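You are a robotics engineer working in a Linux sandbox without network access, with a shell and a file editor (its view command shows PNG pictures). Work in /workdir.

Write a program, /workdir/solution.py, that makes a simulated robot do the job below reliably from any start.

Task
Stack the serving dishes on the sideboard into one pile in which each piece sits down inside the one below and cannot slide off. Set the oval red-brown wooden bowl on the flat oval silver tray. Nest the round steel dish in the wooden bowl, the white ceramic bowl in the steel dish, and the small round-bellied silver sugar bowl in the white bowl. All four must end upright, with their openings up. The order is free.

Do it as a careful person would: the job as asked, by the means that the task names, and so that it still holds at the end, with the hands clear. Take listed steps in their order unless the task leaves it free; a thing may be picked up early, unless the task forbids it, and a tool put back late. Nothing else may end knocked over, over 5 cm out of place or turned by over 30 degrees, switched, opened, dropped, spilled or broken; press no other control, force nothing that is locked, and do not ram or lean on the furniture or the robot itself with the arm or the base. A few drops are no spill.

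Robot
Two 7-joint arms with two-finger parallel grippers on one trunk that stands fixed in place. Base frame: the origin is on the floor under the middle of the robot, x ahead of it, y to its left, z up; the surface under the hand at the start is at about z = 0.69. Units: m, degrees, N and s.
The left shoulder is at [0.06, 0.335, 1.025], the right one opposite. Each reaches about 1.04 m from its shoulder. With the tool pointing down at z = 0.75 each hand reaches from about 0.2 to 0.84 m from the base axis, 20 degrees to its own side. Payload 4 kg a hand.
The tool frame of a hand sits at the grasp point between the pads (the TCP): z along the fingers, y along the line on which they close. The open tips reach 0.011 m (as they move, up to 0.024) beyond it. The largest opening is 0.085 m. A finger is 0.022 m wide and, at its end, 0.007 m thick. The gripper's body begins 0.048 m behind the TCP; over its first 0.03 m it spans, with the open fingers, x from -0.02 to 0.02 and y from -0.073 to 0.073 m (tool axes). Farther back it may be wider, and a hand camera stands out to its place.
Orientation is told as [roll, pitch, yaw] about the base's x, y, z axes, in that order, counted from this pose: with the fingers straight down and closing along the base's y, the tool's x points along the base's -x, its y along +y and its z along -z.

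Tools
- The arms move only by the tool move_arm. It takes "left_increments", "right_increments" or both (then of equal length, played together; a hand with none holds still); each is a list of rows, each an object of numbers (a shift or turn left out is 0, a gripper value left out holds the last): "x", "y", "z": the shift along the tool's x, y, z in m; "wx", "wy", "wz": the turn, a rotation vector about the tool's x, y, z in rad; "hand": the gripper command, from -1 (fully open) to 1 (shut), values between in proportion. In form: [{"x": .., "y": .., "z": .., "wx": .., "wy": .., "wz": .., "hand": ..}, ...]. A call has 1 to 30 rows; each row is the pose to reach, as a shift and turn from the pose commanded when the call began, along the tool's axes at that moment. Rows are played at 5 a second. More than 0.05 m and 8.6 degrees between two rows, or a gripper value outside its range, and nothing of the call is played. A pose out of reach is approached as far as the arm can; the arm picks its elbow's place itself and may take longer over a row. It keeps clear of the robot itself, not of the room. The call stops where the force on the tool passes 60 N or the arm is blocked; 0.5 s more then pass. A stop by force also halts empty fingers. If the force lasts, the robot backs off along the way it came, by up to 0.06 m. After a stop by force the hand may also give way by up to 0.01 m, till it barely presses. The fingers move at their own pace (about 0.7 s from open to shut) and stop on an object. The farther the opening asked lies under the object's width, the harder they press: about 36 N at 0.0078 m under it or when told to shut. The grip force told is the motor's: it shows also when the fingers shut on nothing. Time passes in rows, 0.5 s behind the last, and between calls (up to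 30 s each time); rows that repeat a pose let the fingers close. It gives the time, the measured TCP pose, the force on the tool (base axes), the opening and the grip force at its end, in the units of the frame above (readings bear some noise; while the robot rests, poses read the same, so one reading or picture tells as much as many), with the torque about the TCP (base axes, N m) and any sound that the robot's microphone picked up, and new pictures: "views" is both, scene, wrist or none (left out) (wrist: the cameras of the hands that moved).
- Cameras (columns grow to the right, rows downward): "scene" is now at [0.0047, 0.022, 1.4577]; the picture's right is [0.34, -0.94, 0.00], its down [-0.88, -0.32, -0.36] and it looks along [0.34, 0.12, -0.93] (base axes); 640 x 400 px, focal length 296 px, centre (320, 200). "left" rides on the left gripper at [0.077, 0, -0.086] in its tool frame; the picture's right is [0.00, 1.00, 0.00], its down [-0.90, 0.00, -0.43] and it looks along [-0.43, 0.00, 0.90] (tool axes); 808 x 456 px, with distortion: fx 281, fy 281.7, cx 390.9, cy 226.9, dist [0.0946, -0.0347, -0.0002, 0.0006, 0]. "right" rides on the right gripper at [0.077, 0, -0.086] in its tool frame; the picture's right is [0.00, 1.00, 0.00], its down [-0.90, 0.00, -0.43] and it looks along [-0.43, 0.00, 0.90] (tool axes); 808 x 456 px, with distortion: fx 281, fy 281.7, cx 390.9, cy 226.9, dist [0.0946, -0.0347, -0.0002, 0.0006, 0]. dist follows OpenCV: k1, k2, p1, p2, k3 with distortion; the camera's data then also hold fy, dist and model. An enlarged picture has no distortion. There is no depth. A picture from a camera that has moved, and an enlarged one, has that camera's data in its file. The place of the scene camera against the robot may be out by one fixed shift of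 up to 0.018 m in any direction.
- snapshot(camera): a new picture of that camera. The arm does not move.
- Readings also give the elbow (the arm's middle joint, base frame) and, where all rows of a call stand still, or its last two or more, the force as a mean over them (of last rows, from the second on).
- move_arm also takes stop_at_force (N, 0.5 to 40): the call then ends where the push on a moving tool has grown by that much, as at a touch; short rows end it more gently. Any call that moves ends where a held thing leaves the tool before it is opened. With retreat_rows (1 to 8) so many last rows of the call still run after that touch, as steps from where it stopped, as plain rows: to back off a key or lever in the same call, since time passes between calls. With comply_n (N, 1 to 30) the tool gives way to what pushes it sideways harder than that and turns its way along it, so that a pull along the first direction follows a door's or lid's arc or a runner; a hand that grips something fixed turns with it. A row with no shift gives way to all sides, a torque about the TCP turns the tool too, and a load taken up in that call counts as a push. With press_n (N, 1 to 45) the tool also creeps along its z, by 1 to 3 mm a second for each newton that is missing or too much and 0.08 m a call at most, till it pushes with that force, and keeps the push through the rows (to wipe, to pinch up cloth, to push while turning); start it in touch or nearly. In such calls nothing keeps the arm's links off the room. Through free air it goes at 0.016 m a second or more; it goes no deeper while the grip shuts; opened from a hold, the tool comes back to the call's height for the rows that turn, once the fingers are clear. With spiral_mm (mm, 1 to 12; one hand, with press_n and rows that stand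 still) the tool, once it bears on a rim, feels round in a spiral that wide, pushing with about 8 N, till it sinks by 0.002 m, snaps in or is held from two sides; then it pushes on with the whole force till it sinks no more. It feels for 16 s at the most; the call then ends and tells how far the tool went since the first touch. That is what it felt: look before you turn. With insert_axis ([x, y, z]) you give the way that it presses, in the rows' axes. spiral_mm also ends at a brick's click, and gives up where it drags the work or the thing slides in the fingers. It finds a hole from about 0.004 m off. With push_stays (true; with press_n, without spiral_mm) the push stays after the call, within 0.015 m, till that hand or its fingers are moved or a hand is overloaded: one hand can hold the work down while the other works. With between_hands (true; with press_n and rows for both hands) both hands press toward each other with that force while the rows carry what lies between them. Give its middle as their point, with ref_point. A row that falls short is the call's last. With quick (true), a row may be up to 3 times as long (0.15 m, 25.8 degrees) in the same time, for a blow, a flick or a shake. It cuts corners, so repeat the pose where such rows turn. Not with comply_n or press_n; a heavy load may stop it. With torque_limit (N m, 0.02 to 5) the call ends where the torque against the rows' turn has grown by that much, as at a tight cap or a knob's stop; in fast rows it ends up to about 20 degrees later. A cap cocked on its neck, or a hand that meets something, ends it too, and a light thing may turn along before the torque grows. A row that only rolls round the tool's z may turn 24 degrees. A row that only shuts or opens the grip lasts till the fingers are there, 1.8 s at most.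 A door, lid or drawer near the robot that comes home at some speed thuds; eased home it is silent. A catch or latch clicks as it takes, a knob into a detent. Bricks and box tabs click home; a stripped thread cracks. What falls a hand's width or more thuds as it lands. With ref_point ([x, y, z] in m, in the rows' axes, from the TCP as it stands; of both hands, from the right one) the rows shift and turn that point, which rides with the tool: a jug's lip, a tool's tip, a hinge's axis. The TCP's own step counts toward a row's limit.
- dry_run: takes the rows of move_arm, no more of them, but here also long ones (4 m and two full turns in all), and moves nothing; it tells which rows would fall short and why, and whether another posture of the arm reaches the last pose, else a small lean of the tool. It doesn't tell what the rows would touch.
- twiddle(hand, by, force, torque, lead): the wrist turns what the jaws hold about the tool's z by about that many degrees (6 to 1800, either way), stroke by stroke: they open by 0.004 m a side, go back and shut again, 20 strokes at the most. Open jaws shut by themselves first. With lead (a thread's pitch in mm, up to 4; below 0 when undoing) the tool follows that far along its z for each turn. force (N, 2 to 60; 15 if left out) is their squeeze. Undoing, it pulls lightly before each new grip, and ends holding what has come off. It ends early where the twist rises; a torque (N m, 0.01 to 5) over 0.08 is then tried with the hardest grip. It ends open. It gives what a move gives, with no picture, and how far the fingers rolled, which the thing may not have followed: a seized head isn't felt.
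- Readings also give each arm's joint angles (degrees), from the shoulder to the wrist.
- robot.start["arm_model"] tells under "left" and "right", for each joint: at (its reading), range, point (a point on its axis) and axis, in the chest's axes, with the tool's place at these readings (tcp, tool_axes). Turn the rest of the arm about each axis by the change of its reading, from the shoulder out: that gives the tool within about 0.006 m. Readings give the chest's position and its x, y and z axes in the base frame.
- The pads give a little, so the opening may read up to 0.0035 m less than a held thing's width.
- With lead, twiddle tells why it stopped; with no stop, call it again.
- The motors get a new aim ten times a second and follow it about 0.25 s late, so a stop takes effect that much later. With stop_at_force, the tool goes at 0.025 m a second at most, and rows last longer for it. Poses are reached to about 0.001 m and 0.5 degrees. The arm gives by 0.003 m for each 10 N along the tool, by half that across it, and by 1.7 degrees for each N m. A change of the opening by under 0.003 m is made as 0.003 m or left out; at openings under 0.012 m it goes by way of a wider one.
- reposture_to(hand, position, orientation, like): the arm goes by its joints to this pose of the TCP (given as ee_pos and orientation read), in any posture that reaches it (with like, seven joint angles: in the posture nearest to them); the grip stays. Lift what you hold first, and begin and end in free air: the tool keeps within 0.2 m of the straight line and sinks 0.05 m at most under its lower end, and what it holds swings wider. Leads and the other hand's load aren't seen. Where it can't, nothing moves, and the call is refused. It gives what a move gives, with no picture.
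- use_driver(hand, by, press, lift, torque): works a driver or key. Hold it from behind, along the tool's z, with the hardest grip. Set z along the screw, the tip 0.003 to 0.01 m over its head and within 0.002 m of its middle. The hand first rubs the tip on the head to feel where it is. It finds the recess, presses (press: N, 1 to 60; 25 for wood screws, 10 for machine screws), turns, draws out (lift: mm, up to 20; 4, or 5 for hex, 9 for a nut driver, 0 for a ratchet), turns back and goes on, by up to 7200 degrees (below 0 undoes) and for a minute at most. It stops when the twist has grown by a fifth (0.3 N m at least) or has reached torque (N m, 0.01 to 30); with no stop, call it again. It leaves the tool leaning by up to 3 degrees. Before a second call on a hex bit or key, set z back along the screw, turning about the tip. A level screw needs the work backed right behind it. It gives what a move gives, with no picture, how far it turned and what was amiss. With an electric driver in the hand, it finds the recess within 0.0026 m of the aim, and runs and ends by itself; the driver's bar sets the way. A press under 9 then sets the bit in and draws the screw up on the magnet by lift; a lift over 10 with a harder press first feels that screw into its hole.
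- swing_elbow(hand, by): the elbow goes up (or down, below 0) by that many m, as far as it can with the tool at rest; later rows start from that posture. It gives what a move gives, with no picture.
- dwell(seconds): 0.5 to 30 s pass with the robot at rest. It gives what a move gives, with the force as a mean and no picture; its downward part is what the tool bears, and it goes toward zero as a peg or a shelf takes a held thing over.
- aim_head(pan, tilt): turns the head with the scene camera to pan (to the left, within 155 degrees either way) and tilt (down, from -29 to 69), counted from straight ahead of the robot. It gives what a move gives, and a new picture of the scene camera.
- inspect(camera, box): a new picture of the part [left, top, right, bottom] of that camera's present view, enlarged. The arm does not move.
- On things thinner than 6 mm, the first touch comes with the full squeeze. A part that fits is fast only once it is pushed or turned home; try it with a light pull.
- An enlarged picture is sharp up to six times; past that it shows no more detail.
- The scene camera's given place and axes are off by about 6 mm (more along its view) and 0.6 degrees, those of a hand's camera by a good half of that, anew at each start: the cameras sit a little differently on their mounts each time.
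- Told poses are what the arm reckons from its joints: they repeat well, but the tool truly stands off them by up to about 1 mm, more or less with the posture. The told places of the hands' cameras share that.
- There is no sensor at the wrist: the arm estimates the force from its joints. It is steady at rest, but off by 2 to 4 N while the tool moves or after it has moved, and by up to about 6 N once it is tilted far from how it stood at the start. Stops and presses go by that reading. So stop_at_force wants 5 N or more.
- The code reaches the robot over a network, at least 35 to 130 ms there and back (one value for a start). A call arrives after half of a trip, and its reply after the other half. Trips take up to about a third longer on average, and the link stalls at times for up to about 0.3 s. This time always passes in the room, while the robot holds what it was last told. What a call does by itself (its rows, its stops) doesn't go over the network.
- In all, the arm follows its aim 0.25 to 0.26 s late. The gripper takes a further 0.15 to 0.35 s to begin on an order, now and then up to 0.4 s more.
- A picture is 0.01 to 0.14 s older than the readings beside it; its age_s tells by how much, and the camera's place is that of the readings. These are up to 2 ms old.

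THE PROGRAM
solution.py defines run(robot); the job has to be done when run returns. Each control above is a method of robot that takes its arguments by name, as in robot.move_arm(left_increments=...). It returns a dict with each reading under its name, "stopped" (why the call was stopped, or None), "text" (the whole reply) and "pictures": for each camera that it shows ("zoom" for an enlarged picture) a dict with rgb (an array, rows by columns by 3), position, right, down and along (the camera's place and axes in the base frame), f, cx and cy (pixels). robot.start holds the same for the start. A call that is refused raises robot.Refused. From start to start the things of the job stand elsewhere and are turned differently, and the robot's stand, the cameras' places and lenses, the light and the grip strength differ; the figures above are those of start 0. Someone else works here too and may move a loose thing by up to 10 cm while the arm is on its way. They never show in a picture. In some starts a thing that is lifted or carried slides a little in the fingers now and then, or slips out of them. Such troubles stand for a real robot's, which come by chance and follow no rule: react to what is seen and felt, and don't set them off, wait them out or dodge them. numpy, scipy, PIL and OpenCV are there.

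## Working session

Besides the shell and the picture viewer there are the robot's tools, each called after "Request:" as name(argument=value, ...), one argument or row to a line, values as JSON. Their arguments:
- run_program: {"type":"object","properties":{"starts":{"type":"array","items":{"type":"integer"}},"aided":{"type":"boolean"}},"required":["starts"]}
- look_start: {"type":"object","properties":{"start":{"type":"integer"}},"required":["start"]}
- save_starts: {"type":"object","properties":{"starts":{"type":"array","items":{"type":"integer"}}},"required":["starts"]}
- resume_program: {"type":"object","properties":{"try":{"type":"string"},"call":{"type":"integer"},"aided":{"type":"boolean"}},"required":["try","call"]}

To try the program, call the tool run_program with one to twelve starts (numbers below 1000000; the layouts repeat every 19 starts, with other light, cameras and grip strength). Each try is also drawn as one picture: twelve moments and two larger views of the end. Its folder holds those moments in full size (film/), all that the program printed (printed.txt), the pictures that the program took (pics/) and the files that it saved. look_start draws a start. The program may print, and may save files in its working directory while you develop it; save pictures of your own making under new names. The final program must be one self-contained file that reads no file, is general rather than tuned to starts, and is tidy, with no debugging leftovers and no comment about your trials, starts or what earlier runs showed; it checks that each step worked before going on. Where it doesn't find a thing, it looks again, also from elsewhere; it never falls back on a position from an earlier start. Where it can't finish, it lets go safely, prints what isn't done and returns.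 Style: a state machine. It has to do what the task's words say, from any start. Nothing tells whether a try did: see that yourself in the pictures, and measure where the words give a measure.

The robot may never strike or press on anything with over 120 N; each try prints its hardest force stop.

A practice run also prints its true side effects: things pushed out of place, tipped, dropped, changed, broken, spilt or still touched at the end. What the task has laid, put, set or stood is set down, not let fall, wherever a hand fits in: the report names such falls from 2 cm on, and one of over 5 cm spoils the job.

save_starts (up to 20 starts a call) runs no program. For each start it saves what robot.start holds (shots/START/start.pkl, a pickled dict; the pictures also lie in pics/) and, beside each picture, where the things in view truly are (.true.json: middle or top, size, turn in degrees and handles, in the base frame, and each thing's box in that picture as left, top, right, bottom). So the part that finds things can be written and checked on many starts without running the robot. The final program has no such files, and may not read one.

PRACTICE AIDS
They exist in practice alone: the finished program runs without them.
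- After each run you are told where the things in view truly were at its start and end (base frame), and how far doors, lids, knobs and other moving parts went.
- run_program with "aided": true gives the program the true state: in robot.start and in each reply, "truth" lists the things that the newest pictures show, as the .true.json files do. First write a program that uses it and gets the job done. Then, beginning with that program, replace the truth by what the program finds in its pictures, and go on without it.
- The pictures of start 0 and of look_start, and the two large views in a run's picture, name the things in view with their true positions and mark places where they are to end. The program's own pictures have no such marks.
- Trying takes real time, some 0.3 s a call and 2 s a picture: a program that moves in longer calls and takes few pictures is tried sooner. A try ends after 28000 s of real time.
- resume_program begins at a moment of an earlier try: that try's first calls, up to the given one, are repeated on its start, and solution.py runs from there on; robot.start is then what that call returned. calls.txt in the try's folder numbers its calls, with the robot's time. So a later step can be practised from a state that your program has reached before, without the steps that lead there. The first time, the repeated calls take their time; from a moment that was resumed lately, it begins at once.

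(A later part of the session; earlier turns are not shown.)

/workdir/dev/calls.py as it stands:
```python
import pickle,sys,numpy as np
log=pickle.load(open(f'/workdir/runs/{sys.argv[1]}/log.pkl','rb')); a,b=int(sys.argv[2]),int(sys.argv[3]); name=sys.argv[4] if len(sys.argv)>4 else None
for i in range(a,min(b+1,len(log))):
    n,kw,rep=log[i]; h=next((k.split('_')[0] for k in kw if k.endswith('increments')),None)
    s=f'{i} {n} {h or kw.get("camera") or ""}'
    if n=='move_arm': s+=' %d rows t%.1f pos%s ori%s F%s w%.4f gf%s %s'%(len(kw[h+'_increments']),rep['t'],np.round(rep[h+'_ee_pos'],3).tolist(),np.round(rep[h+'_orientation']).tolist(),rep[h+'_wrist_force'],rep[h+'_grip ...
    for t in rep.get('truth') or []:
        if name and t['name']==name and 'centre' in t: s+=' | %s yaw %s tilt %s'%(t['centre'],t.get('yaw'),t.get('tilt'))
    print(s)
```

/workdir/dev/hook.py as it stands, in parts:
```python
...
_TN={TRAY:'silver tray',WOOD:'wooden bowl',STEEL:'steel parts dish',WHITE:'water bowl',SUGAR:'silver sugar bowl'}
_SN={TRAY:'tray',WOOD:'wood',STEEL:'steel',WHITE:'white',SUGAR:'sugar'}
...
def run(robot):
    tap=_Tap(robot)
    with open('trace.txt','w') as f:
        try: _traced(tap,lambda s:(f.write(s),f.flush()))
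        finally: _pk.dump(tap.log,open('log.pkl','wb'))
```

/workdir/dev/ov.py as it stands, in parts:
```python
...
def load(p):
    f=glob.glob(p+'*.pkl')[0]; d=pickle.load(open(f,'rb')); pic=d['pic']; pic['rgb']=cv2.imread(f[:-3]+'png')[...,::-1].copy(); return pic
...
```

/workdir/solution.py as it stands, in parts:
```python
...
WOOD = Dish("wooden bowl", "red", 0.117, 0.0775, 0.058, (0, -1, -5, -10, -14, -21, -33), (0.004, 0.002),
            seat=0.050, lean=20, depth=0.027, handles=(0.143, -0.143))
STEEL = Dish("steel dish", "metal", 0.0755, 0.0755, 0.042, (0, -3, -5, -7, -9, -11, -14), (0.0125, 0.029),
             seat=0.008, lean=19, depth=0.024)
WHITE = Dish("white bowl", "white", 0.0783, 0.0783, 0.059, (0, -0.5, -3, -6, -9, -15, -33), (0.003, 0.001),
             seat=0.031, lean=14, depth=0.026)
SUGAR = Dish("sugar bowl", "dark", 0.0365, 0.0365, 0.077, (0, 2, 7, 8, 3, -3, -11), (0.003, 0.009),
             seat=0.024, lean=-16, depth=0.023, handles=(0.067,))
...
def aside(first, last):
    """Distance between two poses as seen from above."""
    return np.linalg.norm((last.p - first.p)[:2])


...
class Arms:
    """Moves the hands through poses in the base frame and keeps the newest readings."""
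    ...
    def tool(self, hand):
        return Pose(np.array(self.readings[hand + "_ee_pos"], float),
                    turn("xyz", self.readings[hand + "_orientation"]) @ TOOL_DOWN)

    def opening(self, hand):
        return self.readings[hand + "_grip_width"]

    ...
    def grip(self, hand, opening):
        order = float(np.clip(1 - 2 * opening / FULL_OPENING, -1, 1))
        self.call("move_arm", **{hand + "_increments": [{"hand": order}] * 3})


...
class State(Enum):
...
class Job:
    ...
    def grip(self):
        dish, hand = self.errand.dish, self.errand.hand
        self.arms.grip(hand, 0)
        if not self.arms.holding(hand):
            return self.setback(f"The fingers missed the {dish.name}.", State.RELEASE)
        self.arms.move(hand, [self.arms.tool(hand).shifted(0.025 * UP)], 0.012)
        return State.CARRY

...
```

View /workdir/dev/a.png

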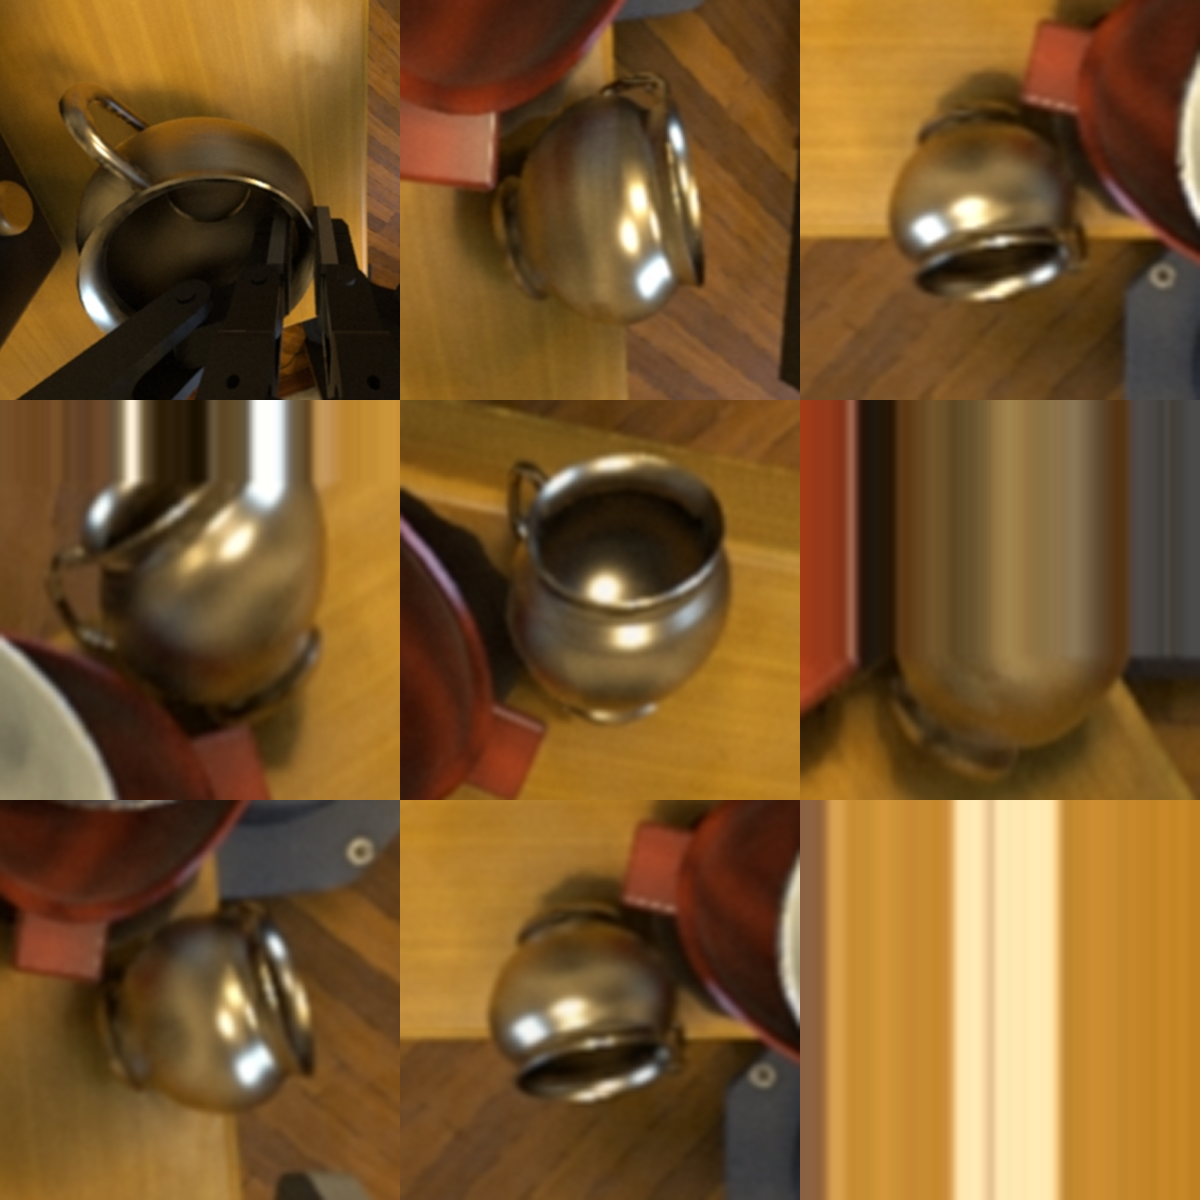

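```bash
cd /workdir; grep -l "slipped out" runs/*/printed.txt; for f in $(grep -l "slipped out" runs/*/trace.txt); do echo == $f; grep -B4 -A2 "slipped out" $f | cut -c1-230; done
```

```text
runs/009_start19/printed.txt
runs/009_start37/printed.txt
runs/011_start37/printed.txt
runs/013_start32/printed.txt
runs/018_start42/printed.txt
runs/019_start50/printed.txt
== runs/011_start37/trace.txt
128 288s CHOOSE left sugar->white side 165->171 yaw 75->81
133 298s REACH  1.25/0.9 e2,-1,-1 y1 | 1.23/0.7 e0,-1,-1 y1
135 302s GRIP   w0.0099 Fz-0
138 305s CARRY  HELD 0.98,0.90,0.82,0.99/1.0 e0,-1,1 t2/4 y1 lean13 pitch-2 deep25 | white 1.56/1.0 e-1,6,-3 t0/1 | !!@138  row 7 (left hand): the held thing left the tool; the commanded p
138 305s CARRY  >>> The sugar bowl slipped out.
149 324s SURVEY sugar 0.78/2.3 1.11/2.5 0.90/2.6 0.53/2.7 0.49/2.5 e0,-1,-1 y4 | white 1.35/2.3 e0,1,-3 t0/1 | steel  e-1,-2,1 t0/1 | wood c0.65 e0,0,-3 y1 | tray c0.97 e0,0,1
152 333s CHOOSE left sugar->white side 165->171 yaw 75->81
== runs/013_start32/trace.txt
 28  97s CHOOSE right wood->tray side 128->136 yaw -121->-113
 33 107s REACH  1.43/0.8 e-1,3,0 y-2 | 1.31/0.7 e1,-1,0 y-1
 35 110s GRIP   w0.0064 Fz-3
 38 112s CARRY  HELD 1.16/1.2 e2,4,-1 t3/5 y2 lean-23 pitch-2 deep24 | tray 1.80/1.0 e0,4,1 | !!@38  row 7 (right hand): the held thing left the tool; the commanded 
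 38 112s CARRY  >>> The wooden bowl slipped out.
 49 131s SURVEY sugar 1.20/2.0 e1,2,-1 y-3 | white 1.44/1.9 e-2,2,0 | steel 1.27/1.4 e-1,3,0 | wood 1.04/3.6 1.28/3.6 0.66/3.3 0.84/3.6 e0,2,0 y-1 | tray 1.68/3.3 e0,2,1
 52 141s CHOOSE right wood->tray side 147->155 yaw -110->-102
== runs/018_start42/trace.txt
 84 214s REACH  1.26/0.9 e-1,1,0 | 1.23/0.8 e-1,1,0
 86 217s GRIP   w0.0040 Fz-3
 89 220s CARRY  HELD 1.16/1.5 e1,3,-1 t3/3 lean-21 pitch0 deep21 | wood c0.21 1.39/1.0 e0,3,0 y0 | !!@89  row 7 (right hand): the held thing left the tool; the commanded 
 92 224s CARRY  HELD 0.33,1.01,1.34,1.34/1.4 e1,1,0 t21/20 lean-41 pitch-5 deep3 | wood 1.04/1.4 1.11/1.4 0.64/1.4 0.68/1.3 e0,3,0 y0 | !!@92  row 8 (right hand): the held thing left the tool; the commanded 
 92 224s CARRY  >>> The steel dish slipped out.
105 246s SURVEY !!@97  row 5 (right hand): the force on the tool passed its limit at 60 | sugar 0.81/3.0 0.82/3.0 0.60/4.0 0.27/3.0 0.31/4.0 e1,1,-1 y4 | white 1.48/1.4 e0,0,0 | steel 0.56/3.4 1.39/3.4 0.71/3.4 1.38/3.4 0.20/3.4 e
108 258s CHOOSE left steel->wood side 90->94 yaw -0->4
== runs/019_start50/trace.txt
155 342s CHOOSE left sugar->white side 174->168 yaw 84->78
160 352s REACH  1.41/0.9 e1,-1,-1 y2 | 1.26/0.7 e1,-1,-1 y2
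162 356s GRIP   w0.0096 Fz-1
165 358s CARRY  HELD 0.90/1.1 e2,-1,1 t1/0 y3 lean16 pitch-1 deep22 | white 1.38/1.0 e-2,12,-4 t0/2 | !!@165  row 7 (left hand): the held thing left the tool; the commanded p
165 358s CARRY  >>> The sugar bowl slipped out.
176 378s SURVEY sugar -0.19/3.0 0.51/3.3 0.45/3.5 0.45/3.3 0.62/2.4 NONE | white 1.43/2.8 e-1,1,-4 t0/2 | steel  e-1,-1,-1 t0/5 | wood c0.75 c0.67 e-1,1,-1 t0/1 y1 | tray c0.85 c0.80 e3,3,1
201 434s SWEEP  sugar -0.15/4.9 0.56/4.7 0.46/6.6 0.58/2.0 0.43/3.5 NONE | white 1.46/5.7 e-1,-1,-4 t0/2 | steel  e-1,-1,-1 t0/5 | wood c0.72 c0.72 e-1,1,-1 t0/1 y1 | tray c0.81 c0.84 e3,3,1 | >>> Not found: sugar bowl
```

```bash
cd /workdir; cat dev/brief.py; python dev/brief.py 019 170 | grep -v start50 | head -70
```

```text
"""brief.py RUNGLOB: the noteworthy lines of traces"""
import sys,glob,re
for f in sorted(glob.glob(f'/workdir/runs/{sys.argv[1]}*/trace.txt')):
    L=open(f).read().splitlines(); print('==',f[14:-10],L[-1][:8])
    held=[]
    for l in L:
        m=re.search(r'HELD ([\d.,-]+)/([\d.]+) (?:e(\S+))?(.*?) lean(\S+) pitch(\S+) deep(\S+)',l)
        if m: held.append('%.2f %s%s p%s d%s'%(max(map(float,m[1].split(','))),'e'+m[3] if m[3] else '',''.join(re.findall(r' t\d+/\d+',m[4])),m[6],m[7]))
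        if ' LOWER' in l[:16] and held: print('      ',held[0],' ..',held[-1],'min q',min(h[:4] for h in held),l[16:][-14:], '!!' if '!!' in l else ''); held=[]
        elif 'CHOOSE' in l[:16] or any(k in l for k in ('>>>','**MOVED','!!','SHORT','NONE','SOUND','GET_READY')) or l is [x for x in L if 'SURVEY' in x[:16] or 'SWEEP' in x[:16]][-1]: print(l[:int(sys.argv[2]) if len(sys.argv)>2 else 230])
== 019_start31 198 433s
 28  97s CHOOSE right wood->tray side 157->174 yaw -113->-96
       1.48 e1,0,0 t1/1 p-0 d26  .. 1.47 e-1,1,2 t2/1 p-0 d26 min q 1.44 | w0.0048 Fz-3 !!
 60 154s CHOOSE right steel->wood side 15->-104 yaw -75->-194
       1.24 e-1,2,1 t2/2 p0 d22  .. 1.47 e0,2,1 p-1 d22 min q 1.24 w0.0039 Fz2 
 95 221s CHOOSE right white->steel side 90->1 yaw 0->-89
       1.36 e1,-1,0 t1/1 p0 d25  .. 1.66 e-1,0,0 t0/1 p0 d25 min q 1.36 w0.0028 Fz4 
129 288s CHOOSE left sugar->white side 174->-179 yaw 84->91
132 294s REACH  -0.18/0.9 e-23,46,-1 y-3 | **MOVED@131 silver sugar bowl [0.339, 0.494, 0.729]->[0.359, 0.437, 0.729] yaw -67.0->-64.0 tilt 0 | >>> The sugar bowl isn't w
139 308s SURVEY **MOVED@133 silver sugar bowl [0.359, 0.436, 0.729]->[0.37, 0.401, 0.729] yaw -63.0->-64.0 tilt 0 | sugar -0.07/1.0 1.06/1.0 1.06/1.0 0.44/1.3 0.52/1.4 NO
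169 381s CHOOSE left sugar->white side 174->-179 yaw 84->91
       0.79 e2,1,1 p0 d23  .. 0.92 e2,1,1 t1/1 p2 d23 min q 0.79 | w0.0099 Fz-2 !!
198 433s SURVEY sugar 1.16/3.8 e-1,0,-1 t0/1 y1 | white c1.13 c1.13 e-1,-1,-2 t0/1 | steel  e0,1,0 t0/3 | wood c0.69 c0.65 e1,0,0 y-2 | tray c0.95 c0.92 e3,0,1
198 433s CHOOSE >>> The pile is complete.
== 019_start42 152 342s
 28  98s CHOOSE right wood->tray side 149->156 yaw -109->-102
       1.22 e-3,-2,0 t1/0 p1 d26  .. 1.34 e-1,-2,-2 t1/0 p-1 d24 min q 1.22 w0.0060 Fz0 
 59 158s CHOOSE left steel->wood side 90->93 yaw -0->3
       1.48 e1,-1,0 t2/1 p0 d22  .. 1.14 e1,-3,-2 t2/1 p0 d16 min q 1.14 w0.0027 Fz-0 
 91 228s CHOOSE right white->steel side -150->-72 yaw -60->18
       1.07 e1,-2,1 p0 d26  .. 1.64 e0,1,0 t1/0 p-1 d13 min q 1.07 w0.0052 Fz2 
126 296s CHOOSE left sugar->white side -123->-132 yaw 147->138
       0.98 e0,1,-1 t1/0 p0 d22  .. 1.11 e0,2,0 t1/1 p-0 d21 min q 0.98 w0.0096 Fz2 
152 342s SURVEY sugar 1.20/3.5 e1,0,0 t0/1 y-9 | white c1.31 c1.29 e1,0,-1 t0/1 | steel  e1,-1,0 t0/1 | wood c0.89 c0.85 e0,0,0 y2 | tray c1.23 c1.21 e1,1,1
152 342s CHOOSE >>> The pile is complete.
 28  97s CHOOSE right wood->tray side 160->174 yaw -110->-96
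       1.46 e2,1,0 t0/1 p0 d26  .. 1.48 e-1,2,2 t1/2 p0 d25 min q 1.46 | w0.0048 Fz-2 !!
 49 128s RELEASE **MOVED@45 silver tray [0.322, 0.167, 0.695]->[0.329, 0.168, 0.702] yaw 85.0->90.0 tilt 4 | **MOVED@46 silver tray [0.329, 0.168, 0.702]->[0.336, 0.168, 
 60 154s CHOOSE right steel->wood side 15->-102 yaw -75->-192
       1.38 e-1,1,-1 t1/2 p0 d21  .. 1.55 e0,2,0 t0/1 p8 d15 min q 1.38 w0.0040 Fz-0 
 96 225s CHOOSE right white->steel side 120->-117 yaw -150->-27
       1.27 e-3,-3,0 t1/0 p-1 d24  .. 1.76 e0,1,1 p0 d25 min q 1.27 | w0.0036 Fz-1 !!
137 303s CHOOSE left sugar->white side 174->168 yaw 84->78
142 313s REACH  1.42/0.9 e1,0,-1 y1 | 0.28/0.7 e-38,31,-1 y2 | **MOVED@141 silver sugar bowl [0.339, 0.494, 0.729]->[0.384, 0.456, 0.729] yaw -67.0->-68.0 tilt 0 | >>> Th
155 342s CHOOSE left sugar->white side 174->168 yaw 84->78
165 358s CARRY  HELD 0.90/1.1 e2,-1,1 t1/0 y3 lean16 pitch-1 deep22 | white 1.38/1.0 e-2,12,-4 t0/2 | !!@165  row 7 (left hand): the held thing left the tool; the command
165 358s CARRY  >>> The sugar bowl slipped out.
176 378s SURVEY sugar -0.19/3.0 0.51/3.3 0.45/3.5 0.45/3.3 0.62/2.4 NONE | white 1.43/2.8 e-1,1,-4 t0/2 | steel  e-1,-1,-1 t0/5 | wood c0.75 c0.67 e-1,1,-1 t0/1 y1 | tray
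201 434s SWEEP  sugar -0.15/4.9 0.56/4.7 0.46/6.6 0.58/2.0 0.43/3.5 NONE | white 1.46/5.7 e-1,-1,-4 t0/2 | steel  e-1,-1,-1 t0/5 | wood c0.72 c0.72 e-1,1,-1 t0/1 y1 | tra
227 502s SWEEP  sugar -0.17/5.0 0.56/4.7 0.45/6.6 0.59/2.6 0.43/3.4 NONE | white 1.46/5.7 e-1,-1,-4 t0/2 | steel  e-1,-1,-1 t0/5 | wood c0.74 c0.73 e-1,1,-1 t0/1 y1 | tra
253 562s SWEEP  sugar -0.16/5.0 0.55/4.7 0.47/6.6 0.59/2.6 0.40/3.5 NONE | white 1.45/5.7 e-1,-1,-4 t0/2 | steel  e-1,-1,-1 t0/5 | wood c0.70 c0.70 e-1,1,-1 t0/1 y1 | tra
279 624s SWEEP  sugar -0.17/5.0 0.54/4.7 0.47/6.6 0.58/2.6 0.40/3.5 NONE | white 1.47/5.7 e-1,-1,-4 t0/2 | steel  e-1,-1,-1 t0/5 | wood c0.73 c0.72 e-1,1,-1 t0/1 y1 | tra
279 624s GIVE_UP >>> Not done: the sugar bowl doesn't sit in the white bowl.
== 019_start51 157 338s
 28  97s CHOOSE right wood->tray side 129->137 yaw -120->-113
       1.32 e2,3,0 t3/4 p-1 d24  .. 1.30 e2,0,-4 t1/3 p-3 d17 min q 1.30 w0.0063 Fz-2 
 59 152s CHOOSE right steel->wood side -90->-93 yaw -180->-183
       1.34 e-1,2,1 t2/1 p0 d23  .. 1.52 e0,1,0 p0 d22 min q 1.34 w0.0053 Fz1 
 94 217s CHOOSE right white->steel side -135->-78 yaw -45->12
       1.38 e2,0,0 t1/1 p0 d25  .. 1.52 e1,2,0 t1/1 p-2 d24 min q 1.38 w0.0040 Fz3 
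129 284s CHOOSE left sugar->white side -66->-63 yaw 24->27
       0.96 e0,2,1 t1/1 p0 d22  .. 1.05 e-1,3,0 p0 d22 min q 0.96 w0.0096 Fz2 
157 338s SURVEY sugar 1.29/3.7 e1,1,-1 y-5 | white c1.24 c1.24 e1,0,-1 | steel  e0,1,1 t0/1 | wood c0.84 c0.84 e-1,1,0 y-1 | tray c1.25 c1.31 e0,2,1
157 338s CHOOSE >>> The pile is complete.
== 019_start52 156 360s
 28  99s CHOOSE right wood->tray side 25->-160 yaw -258->-82
       1.33 e1,-3,1 t1/1 p-0 d26  .. 1.60 e-1,1,0 t1/1 p-0 d25 min q 1.33 w0.0065 Fz1 
 60 168s CHOOSE left steel->wood side 105->89 yaw 15->-1
       1.48 e1,0,-2 t2/1 p0 d22  .. 1.72 e1,0,-1 t1/1 p1 d21 min q 1.42 w0.0027 Fz-1 
 96 247s CHOOSE right white->steel side 105->179 yaw -165->-91
       1.28 e0,-1,-1 t1/1 p0 d24  .. 1.55 e1,-1,-1 p-0 d25 min q 1.28 | w0.0027 Fz-1 !!
131 314s CHOOSE left sugar->white side 177->179 yaw 87->89
       0.97 e-1,2,-1 t2/1 p0 d23  .. 1.06 e-1,2,1 t1/3 p1 d23 min q 0.97 | w0.0100 Fz-1 !!
156 360s SURVEY sugar 1.15/3.5 e-4,3,-4 t0/1 y2 | white c1.18 c1.03 e2,8,-5 t0/1 | steel  e0,1,0 t0/4 | wood c0.83 c0.83 e1,1,0 y0 | tray c1.24 c1.22 e0,3,1
156 360s CHOOSE >>> The pile is complete.
== 019_start53 157 331s
 28  97s CHOOSE right wood->tray side 129->136 yaw -120->-113
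       1.20 e3,1,0 t1/1 p1 d26  .. 1.38 e0,-1,0 t1/1 p-1 d26 min q 1.20 w0.0061 Fz2 
 59 152s CHOOSE right steel->wood side -90->-91 yaw -180->-181
       1.49 e-1,2,0 t1/1 p1 d22  .. 1.56 e-2,2,0 p0 d22 min q 1.49 w0.0029 Fz-0 
```

```bash
cd /workdir; python dev/calls.py 011_start37 134 140 'silver sugar bowl' | cut -c1-230; python dev/calls.py 013_start32 34 40 'wooden bowl' | cut -c1-230;  python dev/calls.py 018_start42 85 94 'steel parts dish' | cut -c1-230; cat runs/009_start19/printed.txt runs/009_start37/printed.txt; ls runs/009_start19
```

```text
134 move_arm left 3 rows t300.1 pos[0.287, 0.582, 0.768] ori[13.0, 0.0, 75.0] F[-1.2, 0.6, 0.0] w0.0099 gf35.2  | [0.328, 0.579, 0.731] yaw 29.0 tilt 4
135 move_arm left 4 rows t301.6 pos[0.287, 0.582, 0.794] ori[13.0, 0.0, 75.0] F[-0.5, -0.4, -0.1] w0.0099 gf35.2  | [0.328, 0.579, 0.757] yaw 29.0 tilt 4
136 snapshot left | [0.328, 0.578, 0.756] yaw 29.0 tilt 4
137 snapshot right | [0.328, 0.578, 0.756] yaw 29.0 tilt 4
138 move_arm left 9 rows t304.7 pos[0.294, 0.5, 0.839] ori[13.0, -2.0, 77.0] F[-1.0, 0.4, -1.0] w0.0000 gf25.5 stopped in row 7 (left hand): the held thing left the tool;  | [0.316, 0.53, 0.735] yaw 36.0 tilt 14
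139 move_arm left 3 rows t306.5 pos[0.294, 0.5, 0.839] ori[13.0, -2.0, 77.0] F[-1.3, 0.6, -0.6] w0.0220 gf0.1  | [0.31, 0.54, 0.729] yaw 41.0 tilt 0
140 move_arm left 9 rows t309.0 pos[0.311, 0.493, 0.918] ori[13.0, -2.0, 77.0] F[-0.4, -0.2, 0.9] w0.0220 gf0.2  | [0.31, 0.54, 0.729] yaw 41.0 tilt 0
34 move_arm right 3 rows t108.7 pos[0.341, -0.13, 0.745] ori[20.0, 0.0, -120.0] F[0.8, -1.5, 0.6] w0.0064 gf33.0  | [0.394, -0.2, 0.719] yaw -99.0 tilt 0
35 move_arm right 4 rows t110.1 pos[0.341, -0.13, 0.771] ori[20.0, 0.0, -120.0] F[1.4, -1.6, -2.6] w0.0064 gf32.7  | [0.392, -0.2, 0.739] yaw -101.0 tilt 5
36 snapshot right | [0.392, -0.2, 0.739] yaw -101.0 tilt 5
37 snapshot left | [0.392, -0.2, 0.739] yaw -101.0 tilt 5
38 move_arm right 8 rows t112.3 pos[0.341, -0.024, 0.775] ori[23.0, -2.0, -121.0] F[2.5, -2.8, 0.0] w0.0000 gf26.6 stopped in row 7 (right hand): the held thing left the tool; | [0.404, -0.136, 0.719] yaw -99.0 tilt 0
39 move_arm right 3 rows t113.9 pos[0.341, -0.024, 0.775] ori[23.0, -2.0, -121.0] F[2.4, -0.2, 0.1] w0.0220 gf0.0  | [0.404, -0.136, 0.719] yaw -99.0 tilt 0
40 move_arm right 9 rows t116.2 pos[0.315, -0.005, 0.849] ori[23.0, -2.0, -121.0] F[2.3, -0.9, -1.0] w0.0220 gf0.1  | [0.404, -0.136, 0.719] yaw -99.0 tilt 0
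85 move_arm right 3 rows t215.8 pos[0.457, -0.442, 0.733] ori[-19.0, 0.0, 180.0] F[-0.1, 2.1, 2.2] w0.0040 gf23.3  | [0.455, -0.37, 0.711] yaw 175.0 tilt 0
86 move_arm right 4 rows t217.1 pos[0.456, -0.442, 0.758] ori[-18.0, 0.0, 180.0] F[0.8, 0.7, -2.9] w0.0040 gf23.2  | [0.454, -0.371, 0.733] yaw 176.0 tilt 3
87 snapshot right | [0.454, -0.371, 0.733] yaw 176.0 tilt 3
88 snapshot left | [0.454, -0.371, 0.733] yaw 176.0 tilt 3
89 move_arm right 18 rows t219.8 pos[0.438, -0.425, 0.788] ori[-21.0, 0.0, 180.0] F[1.5, -2.5, 2.3] w0.0036 gf22.2 stopped in row 7 (right hand): the held thing left the tool; | [0.441, -0.356, 0.724] yaw 177.0 tilt 20
90 snapshot right | [0.441, -0.356, 0.724] yaw 177.0 tilt 20
91 snapshot left | [0.44, -0.355, 0.724] yaw 177.0 tilt 20
92 move_arm right 21 rows t224.2 pos[0.433, -0.442, 0.801] ori[-42.0, -5.0, 180.0] F[-0.5, 2.9, -0.3] w0.0000 gf21.1 stopped in row 8 (right hand): the held thing left the tool; | [0.443, -0.371, 0.711] yaw 180.0 tilt 0
93 move_arm right 3 rows t225.9 pos[0.433, -0.442, 0.801] ori[-42.0, -5.0, 180.0] F[-1.1, 2.9, 0.0] w0.0220 gf0.1  | [0.443, -0.371, 0.711] yaw 180.0 tilt 0
94 move_arm right 9 rows t228.3 pos[0.433, -0.484, 0.856] ori[-42.0, -6.0, -178.0] F[-3.3, 20.4, -9.2] w0.0220 gf0.1  | [0.443, -0.371, 0.711] yaw 180.0 tilt 0
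The sugar bowl slipped out.
Not found: sugar bowl
Not found: sugar bowl
Not found: sugar bowl
Not found: sugar bowl
Not found: sugar bowl
The fingers met something at the steel dish.
The fingers met something at the steel dish.
The wooden bowl can't be carried on.
The wooden bowl can't be carried on.
The wooden bowl can't be carried on.
The white bowl can't be carried on.
The sugar bowl slipped out.
Not found: sugar bowl
Not done: the sugar bowl doesn't sit in the white bowl.
calls.txt
film
film.png
log.pkl
pics
printed.txt
solution.py
```

```bash
cd /workdir; python - <<'E'
import pickle
for r in ('009_start19','009_start37'):
    log=pickle.load(open(f'runs/{r}/log.pkl','rb'))
    idx=[i for i,(n,k,rep) in enumerate(log) if 'left the tool' in (rep.get('stopped') or '')]
    print(r,idx)
    import subprocess
    for i in idx: print(subprocess.run(['python','dev/calls.py',r,str(i-5),str(i+4),'silver sugar bowl'],capture_output=True,text=True).stdout)
E
ls runs | tr '\n' ' '
```

```text
009_start19 [122]
117 move_arm left 2 rows t241.6 pos[0.424, 0.553, 0.829] ori[0.0, 0.0, 49.0] F[0.2, -0.5, -0.5] w0.0852 gf0.1  | [0.415, 0.549, 0.729] yaw -150.0 tilt 0
118 snapshot left | [0.415, 0.549, 0.729] yaw -150.0 tilt 0
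119 move_arm left 16 rows t245.8 pos[0.424, 0.555, 0.769] ori[-0.0, 0.0, 49.0] F[1.2, -0.4, -1.7] w0.0852 gf0.0  | [0.415, 0.549, 0.729] yaw -150.0 tilt 0
120 snapshot left | [0.415, 0.549, 0.729] yaw -150.0 tilt 0
121 move_arm left 3 rows t247.9 pos[0.424, 0.555, 0.77] ori[-0.0, 0.0, 49.0] F[1.5, -1.0, -1.4] w0.0740 gf43.1  | [0.414, 0.549, 0.729] yaw -150.0 tilt 0
122 move_arm left 4 rows t249.5 pos[0.424, 0.555, 0.799] ori[-0.0, -0.0, 49.0] F[0.6, -1.5, -0.4] w0.0632 gf0.2 stopped in row 4 (left hand): the held thing left the tool;  | [0.415, 0.553, 0.73] yaw -153.0 tilt 4
123 snapshot left | [0.419, 0.554, 0.731] yaw -152.0 tilt 1
124 snapshot right | [0.418, 0.553, 0.729] yaw -152.0 tilt 2
125 move_arm left 8 rows t253.8 pos[0.404, 0.515, 0.878] ori[-1.0, 15.0, 49.0] F[-0.8, 1.2, -1.4] w0.0000 gf34.4  | [0.419, 0.554, 0.729] yaw -152.0 tilt 0
126 move_arm left 3 rows t256.0 pos[0.404, 0.515, 0.878] ori[-1.0, 15.0, 49.0] F[-0.8, 1.2, -1.4] w0.0848 gf0.0  | [0.419, 0.554, 0.729] yaw -152.0 tilt 0

009_start37 [574]
569 snapshot left | [0.327, 0.579, 0.729] yaw 29.0 tilt 0
570 move_arm left 3 rows t1066.6 pos[0.32, 0.574, 0.77] ori[-0.0, 0.0, -156.0] F[-2.1, 0.3, 3.8] w0.0737 gf34.9  | [0.328, 0.578, 0.729] yaw 29.0 tilt 0
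571 move_arm left 4 rows t1068.0 pos[0.32, 0.573, 0.799] ori[-0.0, 0.0, -156.0] F[-0.7, 0.8, -1.6] w0.0737 gf34.0  | [0.328, 0.577, 0.758] yaw 29.0 tilt 0
572 snapshot left | [0.328, 0.577, 0.758] yaw 29.0 tilt 0
573 snapshot right | [0.328, 0.577, 0.758] yaw 29.0 tilt 0
574 move_arm left 12 rows t1076.1 pos[0.323, 0.483, 0.845] ori[-3.0, 17.0, -155.0] F[-0.9, -1.1, -1.0] w0.0475 gf1.9 stopped in row 10 (left hand): the held thing left the tool; | [0.202, 0.438, 0.355] yaw -108.0 tilt 127
575 move_arm left 3 rows t1078.3 pos[0.323, 0.483, 0.845] ori[-3.0, 17.0, -155.0] F[-0.4, -1.0, -1.4] w0.0847 gf0.0  | [0.462, 0.629, 0.043] yaw -144.0 tilt 28
576 move_arm left 9 rows t1080.7 pos[0.303, 0.469, 0.922] ori[-3.0, 17.0, -155.0] F[-0.2, 0.5, -0.7] w0.0847 gf0.1  | [0.482, 0.624, 0.039] yaw -149.0 tilt 0
577 snapshot left | [0.482, 0.624, 0.039] yaw -149.0 tilt 0
578 snapshot right | [0.482, 0.624, 0.039] yaw -149.0 tilt 0

002_start0 003_start0 004_start0 005_start19 005_start20 005_start21 005_start22 005_start26 005_start27 005_start28 005_start30 005_start31 005_start32 005_start36 005_start37 006_start19 006_start26 006_start30 006_start37 007_start19 008_start19 008_start37 009_start19 009_start26 009_start30 009_start37 010_start19 010_start26 010_start37 011_start20 011_start21 011_start26 011_start37 012_start22 012_start23 012_start24 012_start25 012_start27 012_start28 013_start29 013_start30 013_start31 013_start32 013_start33 013_start34 013_start35 013_start36 013_start38 014_start31 015_start31 016_start31 017_start39 017_start40 017_start41 017_start42 017_start43 017_start44 017_start45 017_start46 017_start47 017_start48 017_start49 017_start50 018_start39 018_start41 018_start42 018_start43 018_start44 018_start45 018_start46 018_start48 019_start31 019_start42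 019_start50 019_start51 019_start52 019_start53 019_start54 019_start55 
```

```bash
cd /workdir; cp -r src src_019; cat > dev/fault.py <<'E'

# practice only: let each dish go once during its carry, to exercise the recovery
_FAULT=dict(dishes=(WOOD,STEEL,WHITE,SUGAR),reach={WOOD:0.12,STEEL:0.15,WHITE:0.15,SUGAR:0.16},abort=True)
_carry0=Job.carry; _move0=Arms.move; _setback0=Job.setback
def _carry(j):
    e=j.errand
    if not hasattr(j,'_drops'):
        rng=np.random.default_rng(int(abs(j.robot.start['left_ee_pos'][0])*1e4)+int(_time.time()))
        j._drops={d:rng.uniform(0.02,_FAULT['reach'][d]) for d in _FAULT['dishes']}
    if e.dish in j._drops and e.base and aside(e.origin,e.target)>0.06:
        def move(hand,way,step=0.045,guard=None):
            near=[i for i,w in enumerate(way) if aside(w@e.held,e.target)<j._drops[e.dish]]
            if not near: return _move0(j.arms,hand,way,step,guard)
            _move0(j.arms,hand,way[:near[0]+1],step,guard); p=(j.arms.tool(hand)@e.held).p
            j.arms.grip(hand,j.arms.opening(hand)+0.008); j.arms.grip(hand,0.024); j.arms.grip(hand,0)
            t=j.robot.truth.get(_TN[e.dish],{})
            j.robot.out.append('FAULT %s let go %.3f from the target at %s -> %s tilt %s'%(_SN[e.dish],j._drops.pop(e.dish),p.round(3),t.get('centre'),t.get('tilt')))
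            return False
        j.arms.move=move
    try: return _carry0(j)
    finally: j.arms.__dict__.pop('move',None)
Job.carry=_carry
def _setback(j,what,then,weight=1):
    r=_setback0(j,what,then,weight)
    if 'slipped' in what: j.setbacks-=weight
    return State.END if _FAULT['abort'] and what.startswith('Not found') else r
Job.setback=_setback
E
cat > dev/build.sh <<'E'
#!/bin/bash
cd /workdir; cat src/p[1-5]_*.py > solution.py; [ "$1" = final ] || cat dev/hook.py >> solution.py; [ "$1" = fault ] && cat dev/fault.py >> solution.py; python3 -c "import ast;ast.parse(open('/workdir/solution.py').read())"; wc -l solution.py
E
dev/build.sh fault; df -h /workdir | tail -1; du -sh runs
```

```text
1271 solution.py
/dev/vda        252G  7.5G   74G  10% /
4.3G	runs
```

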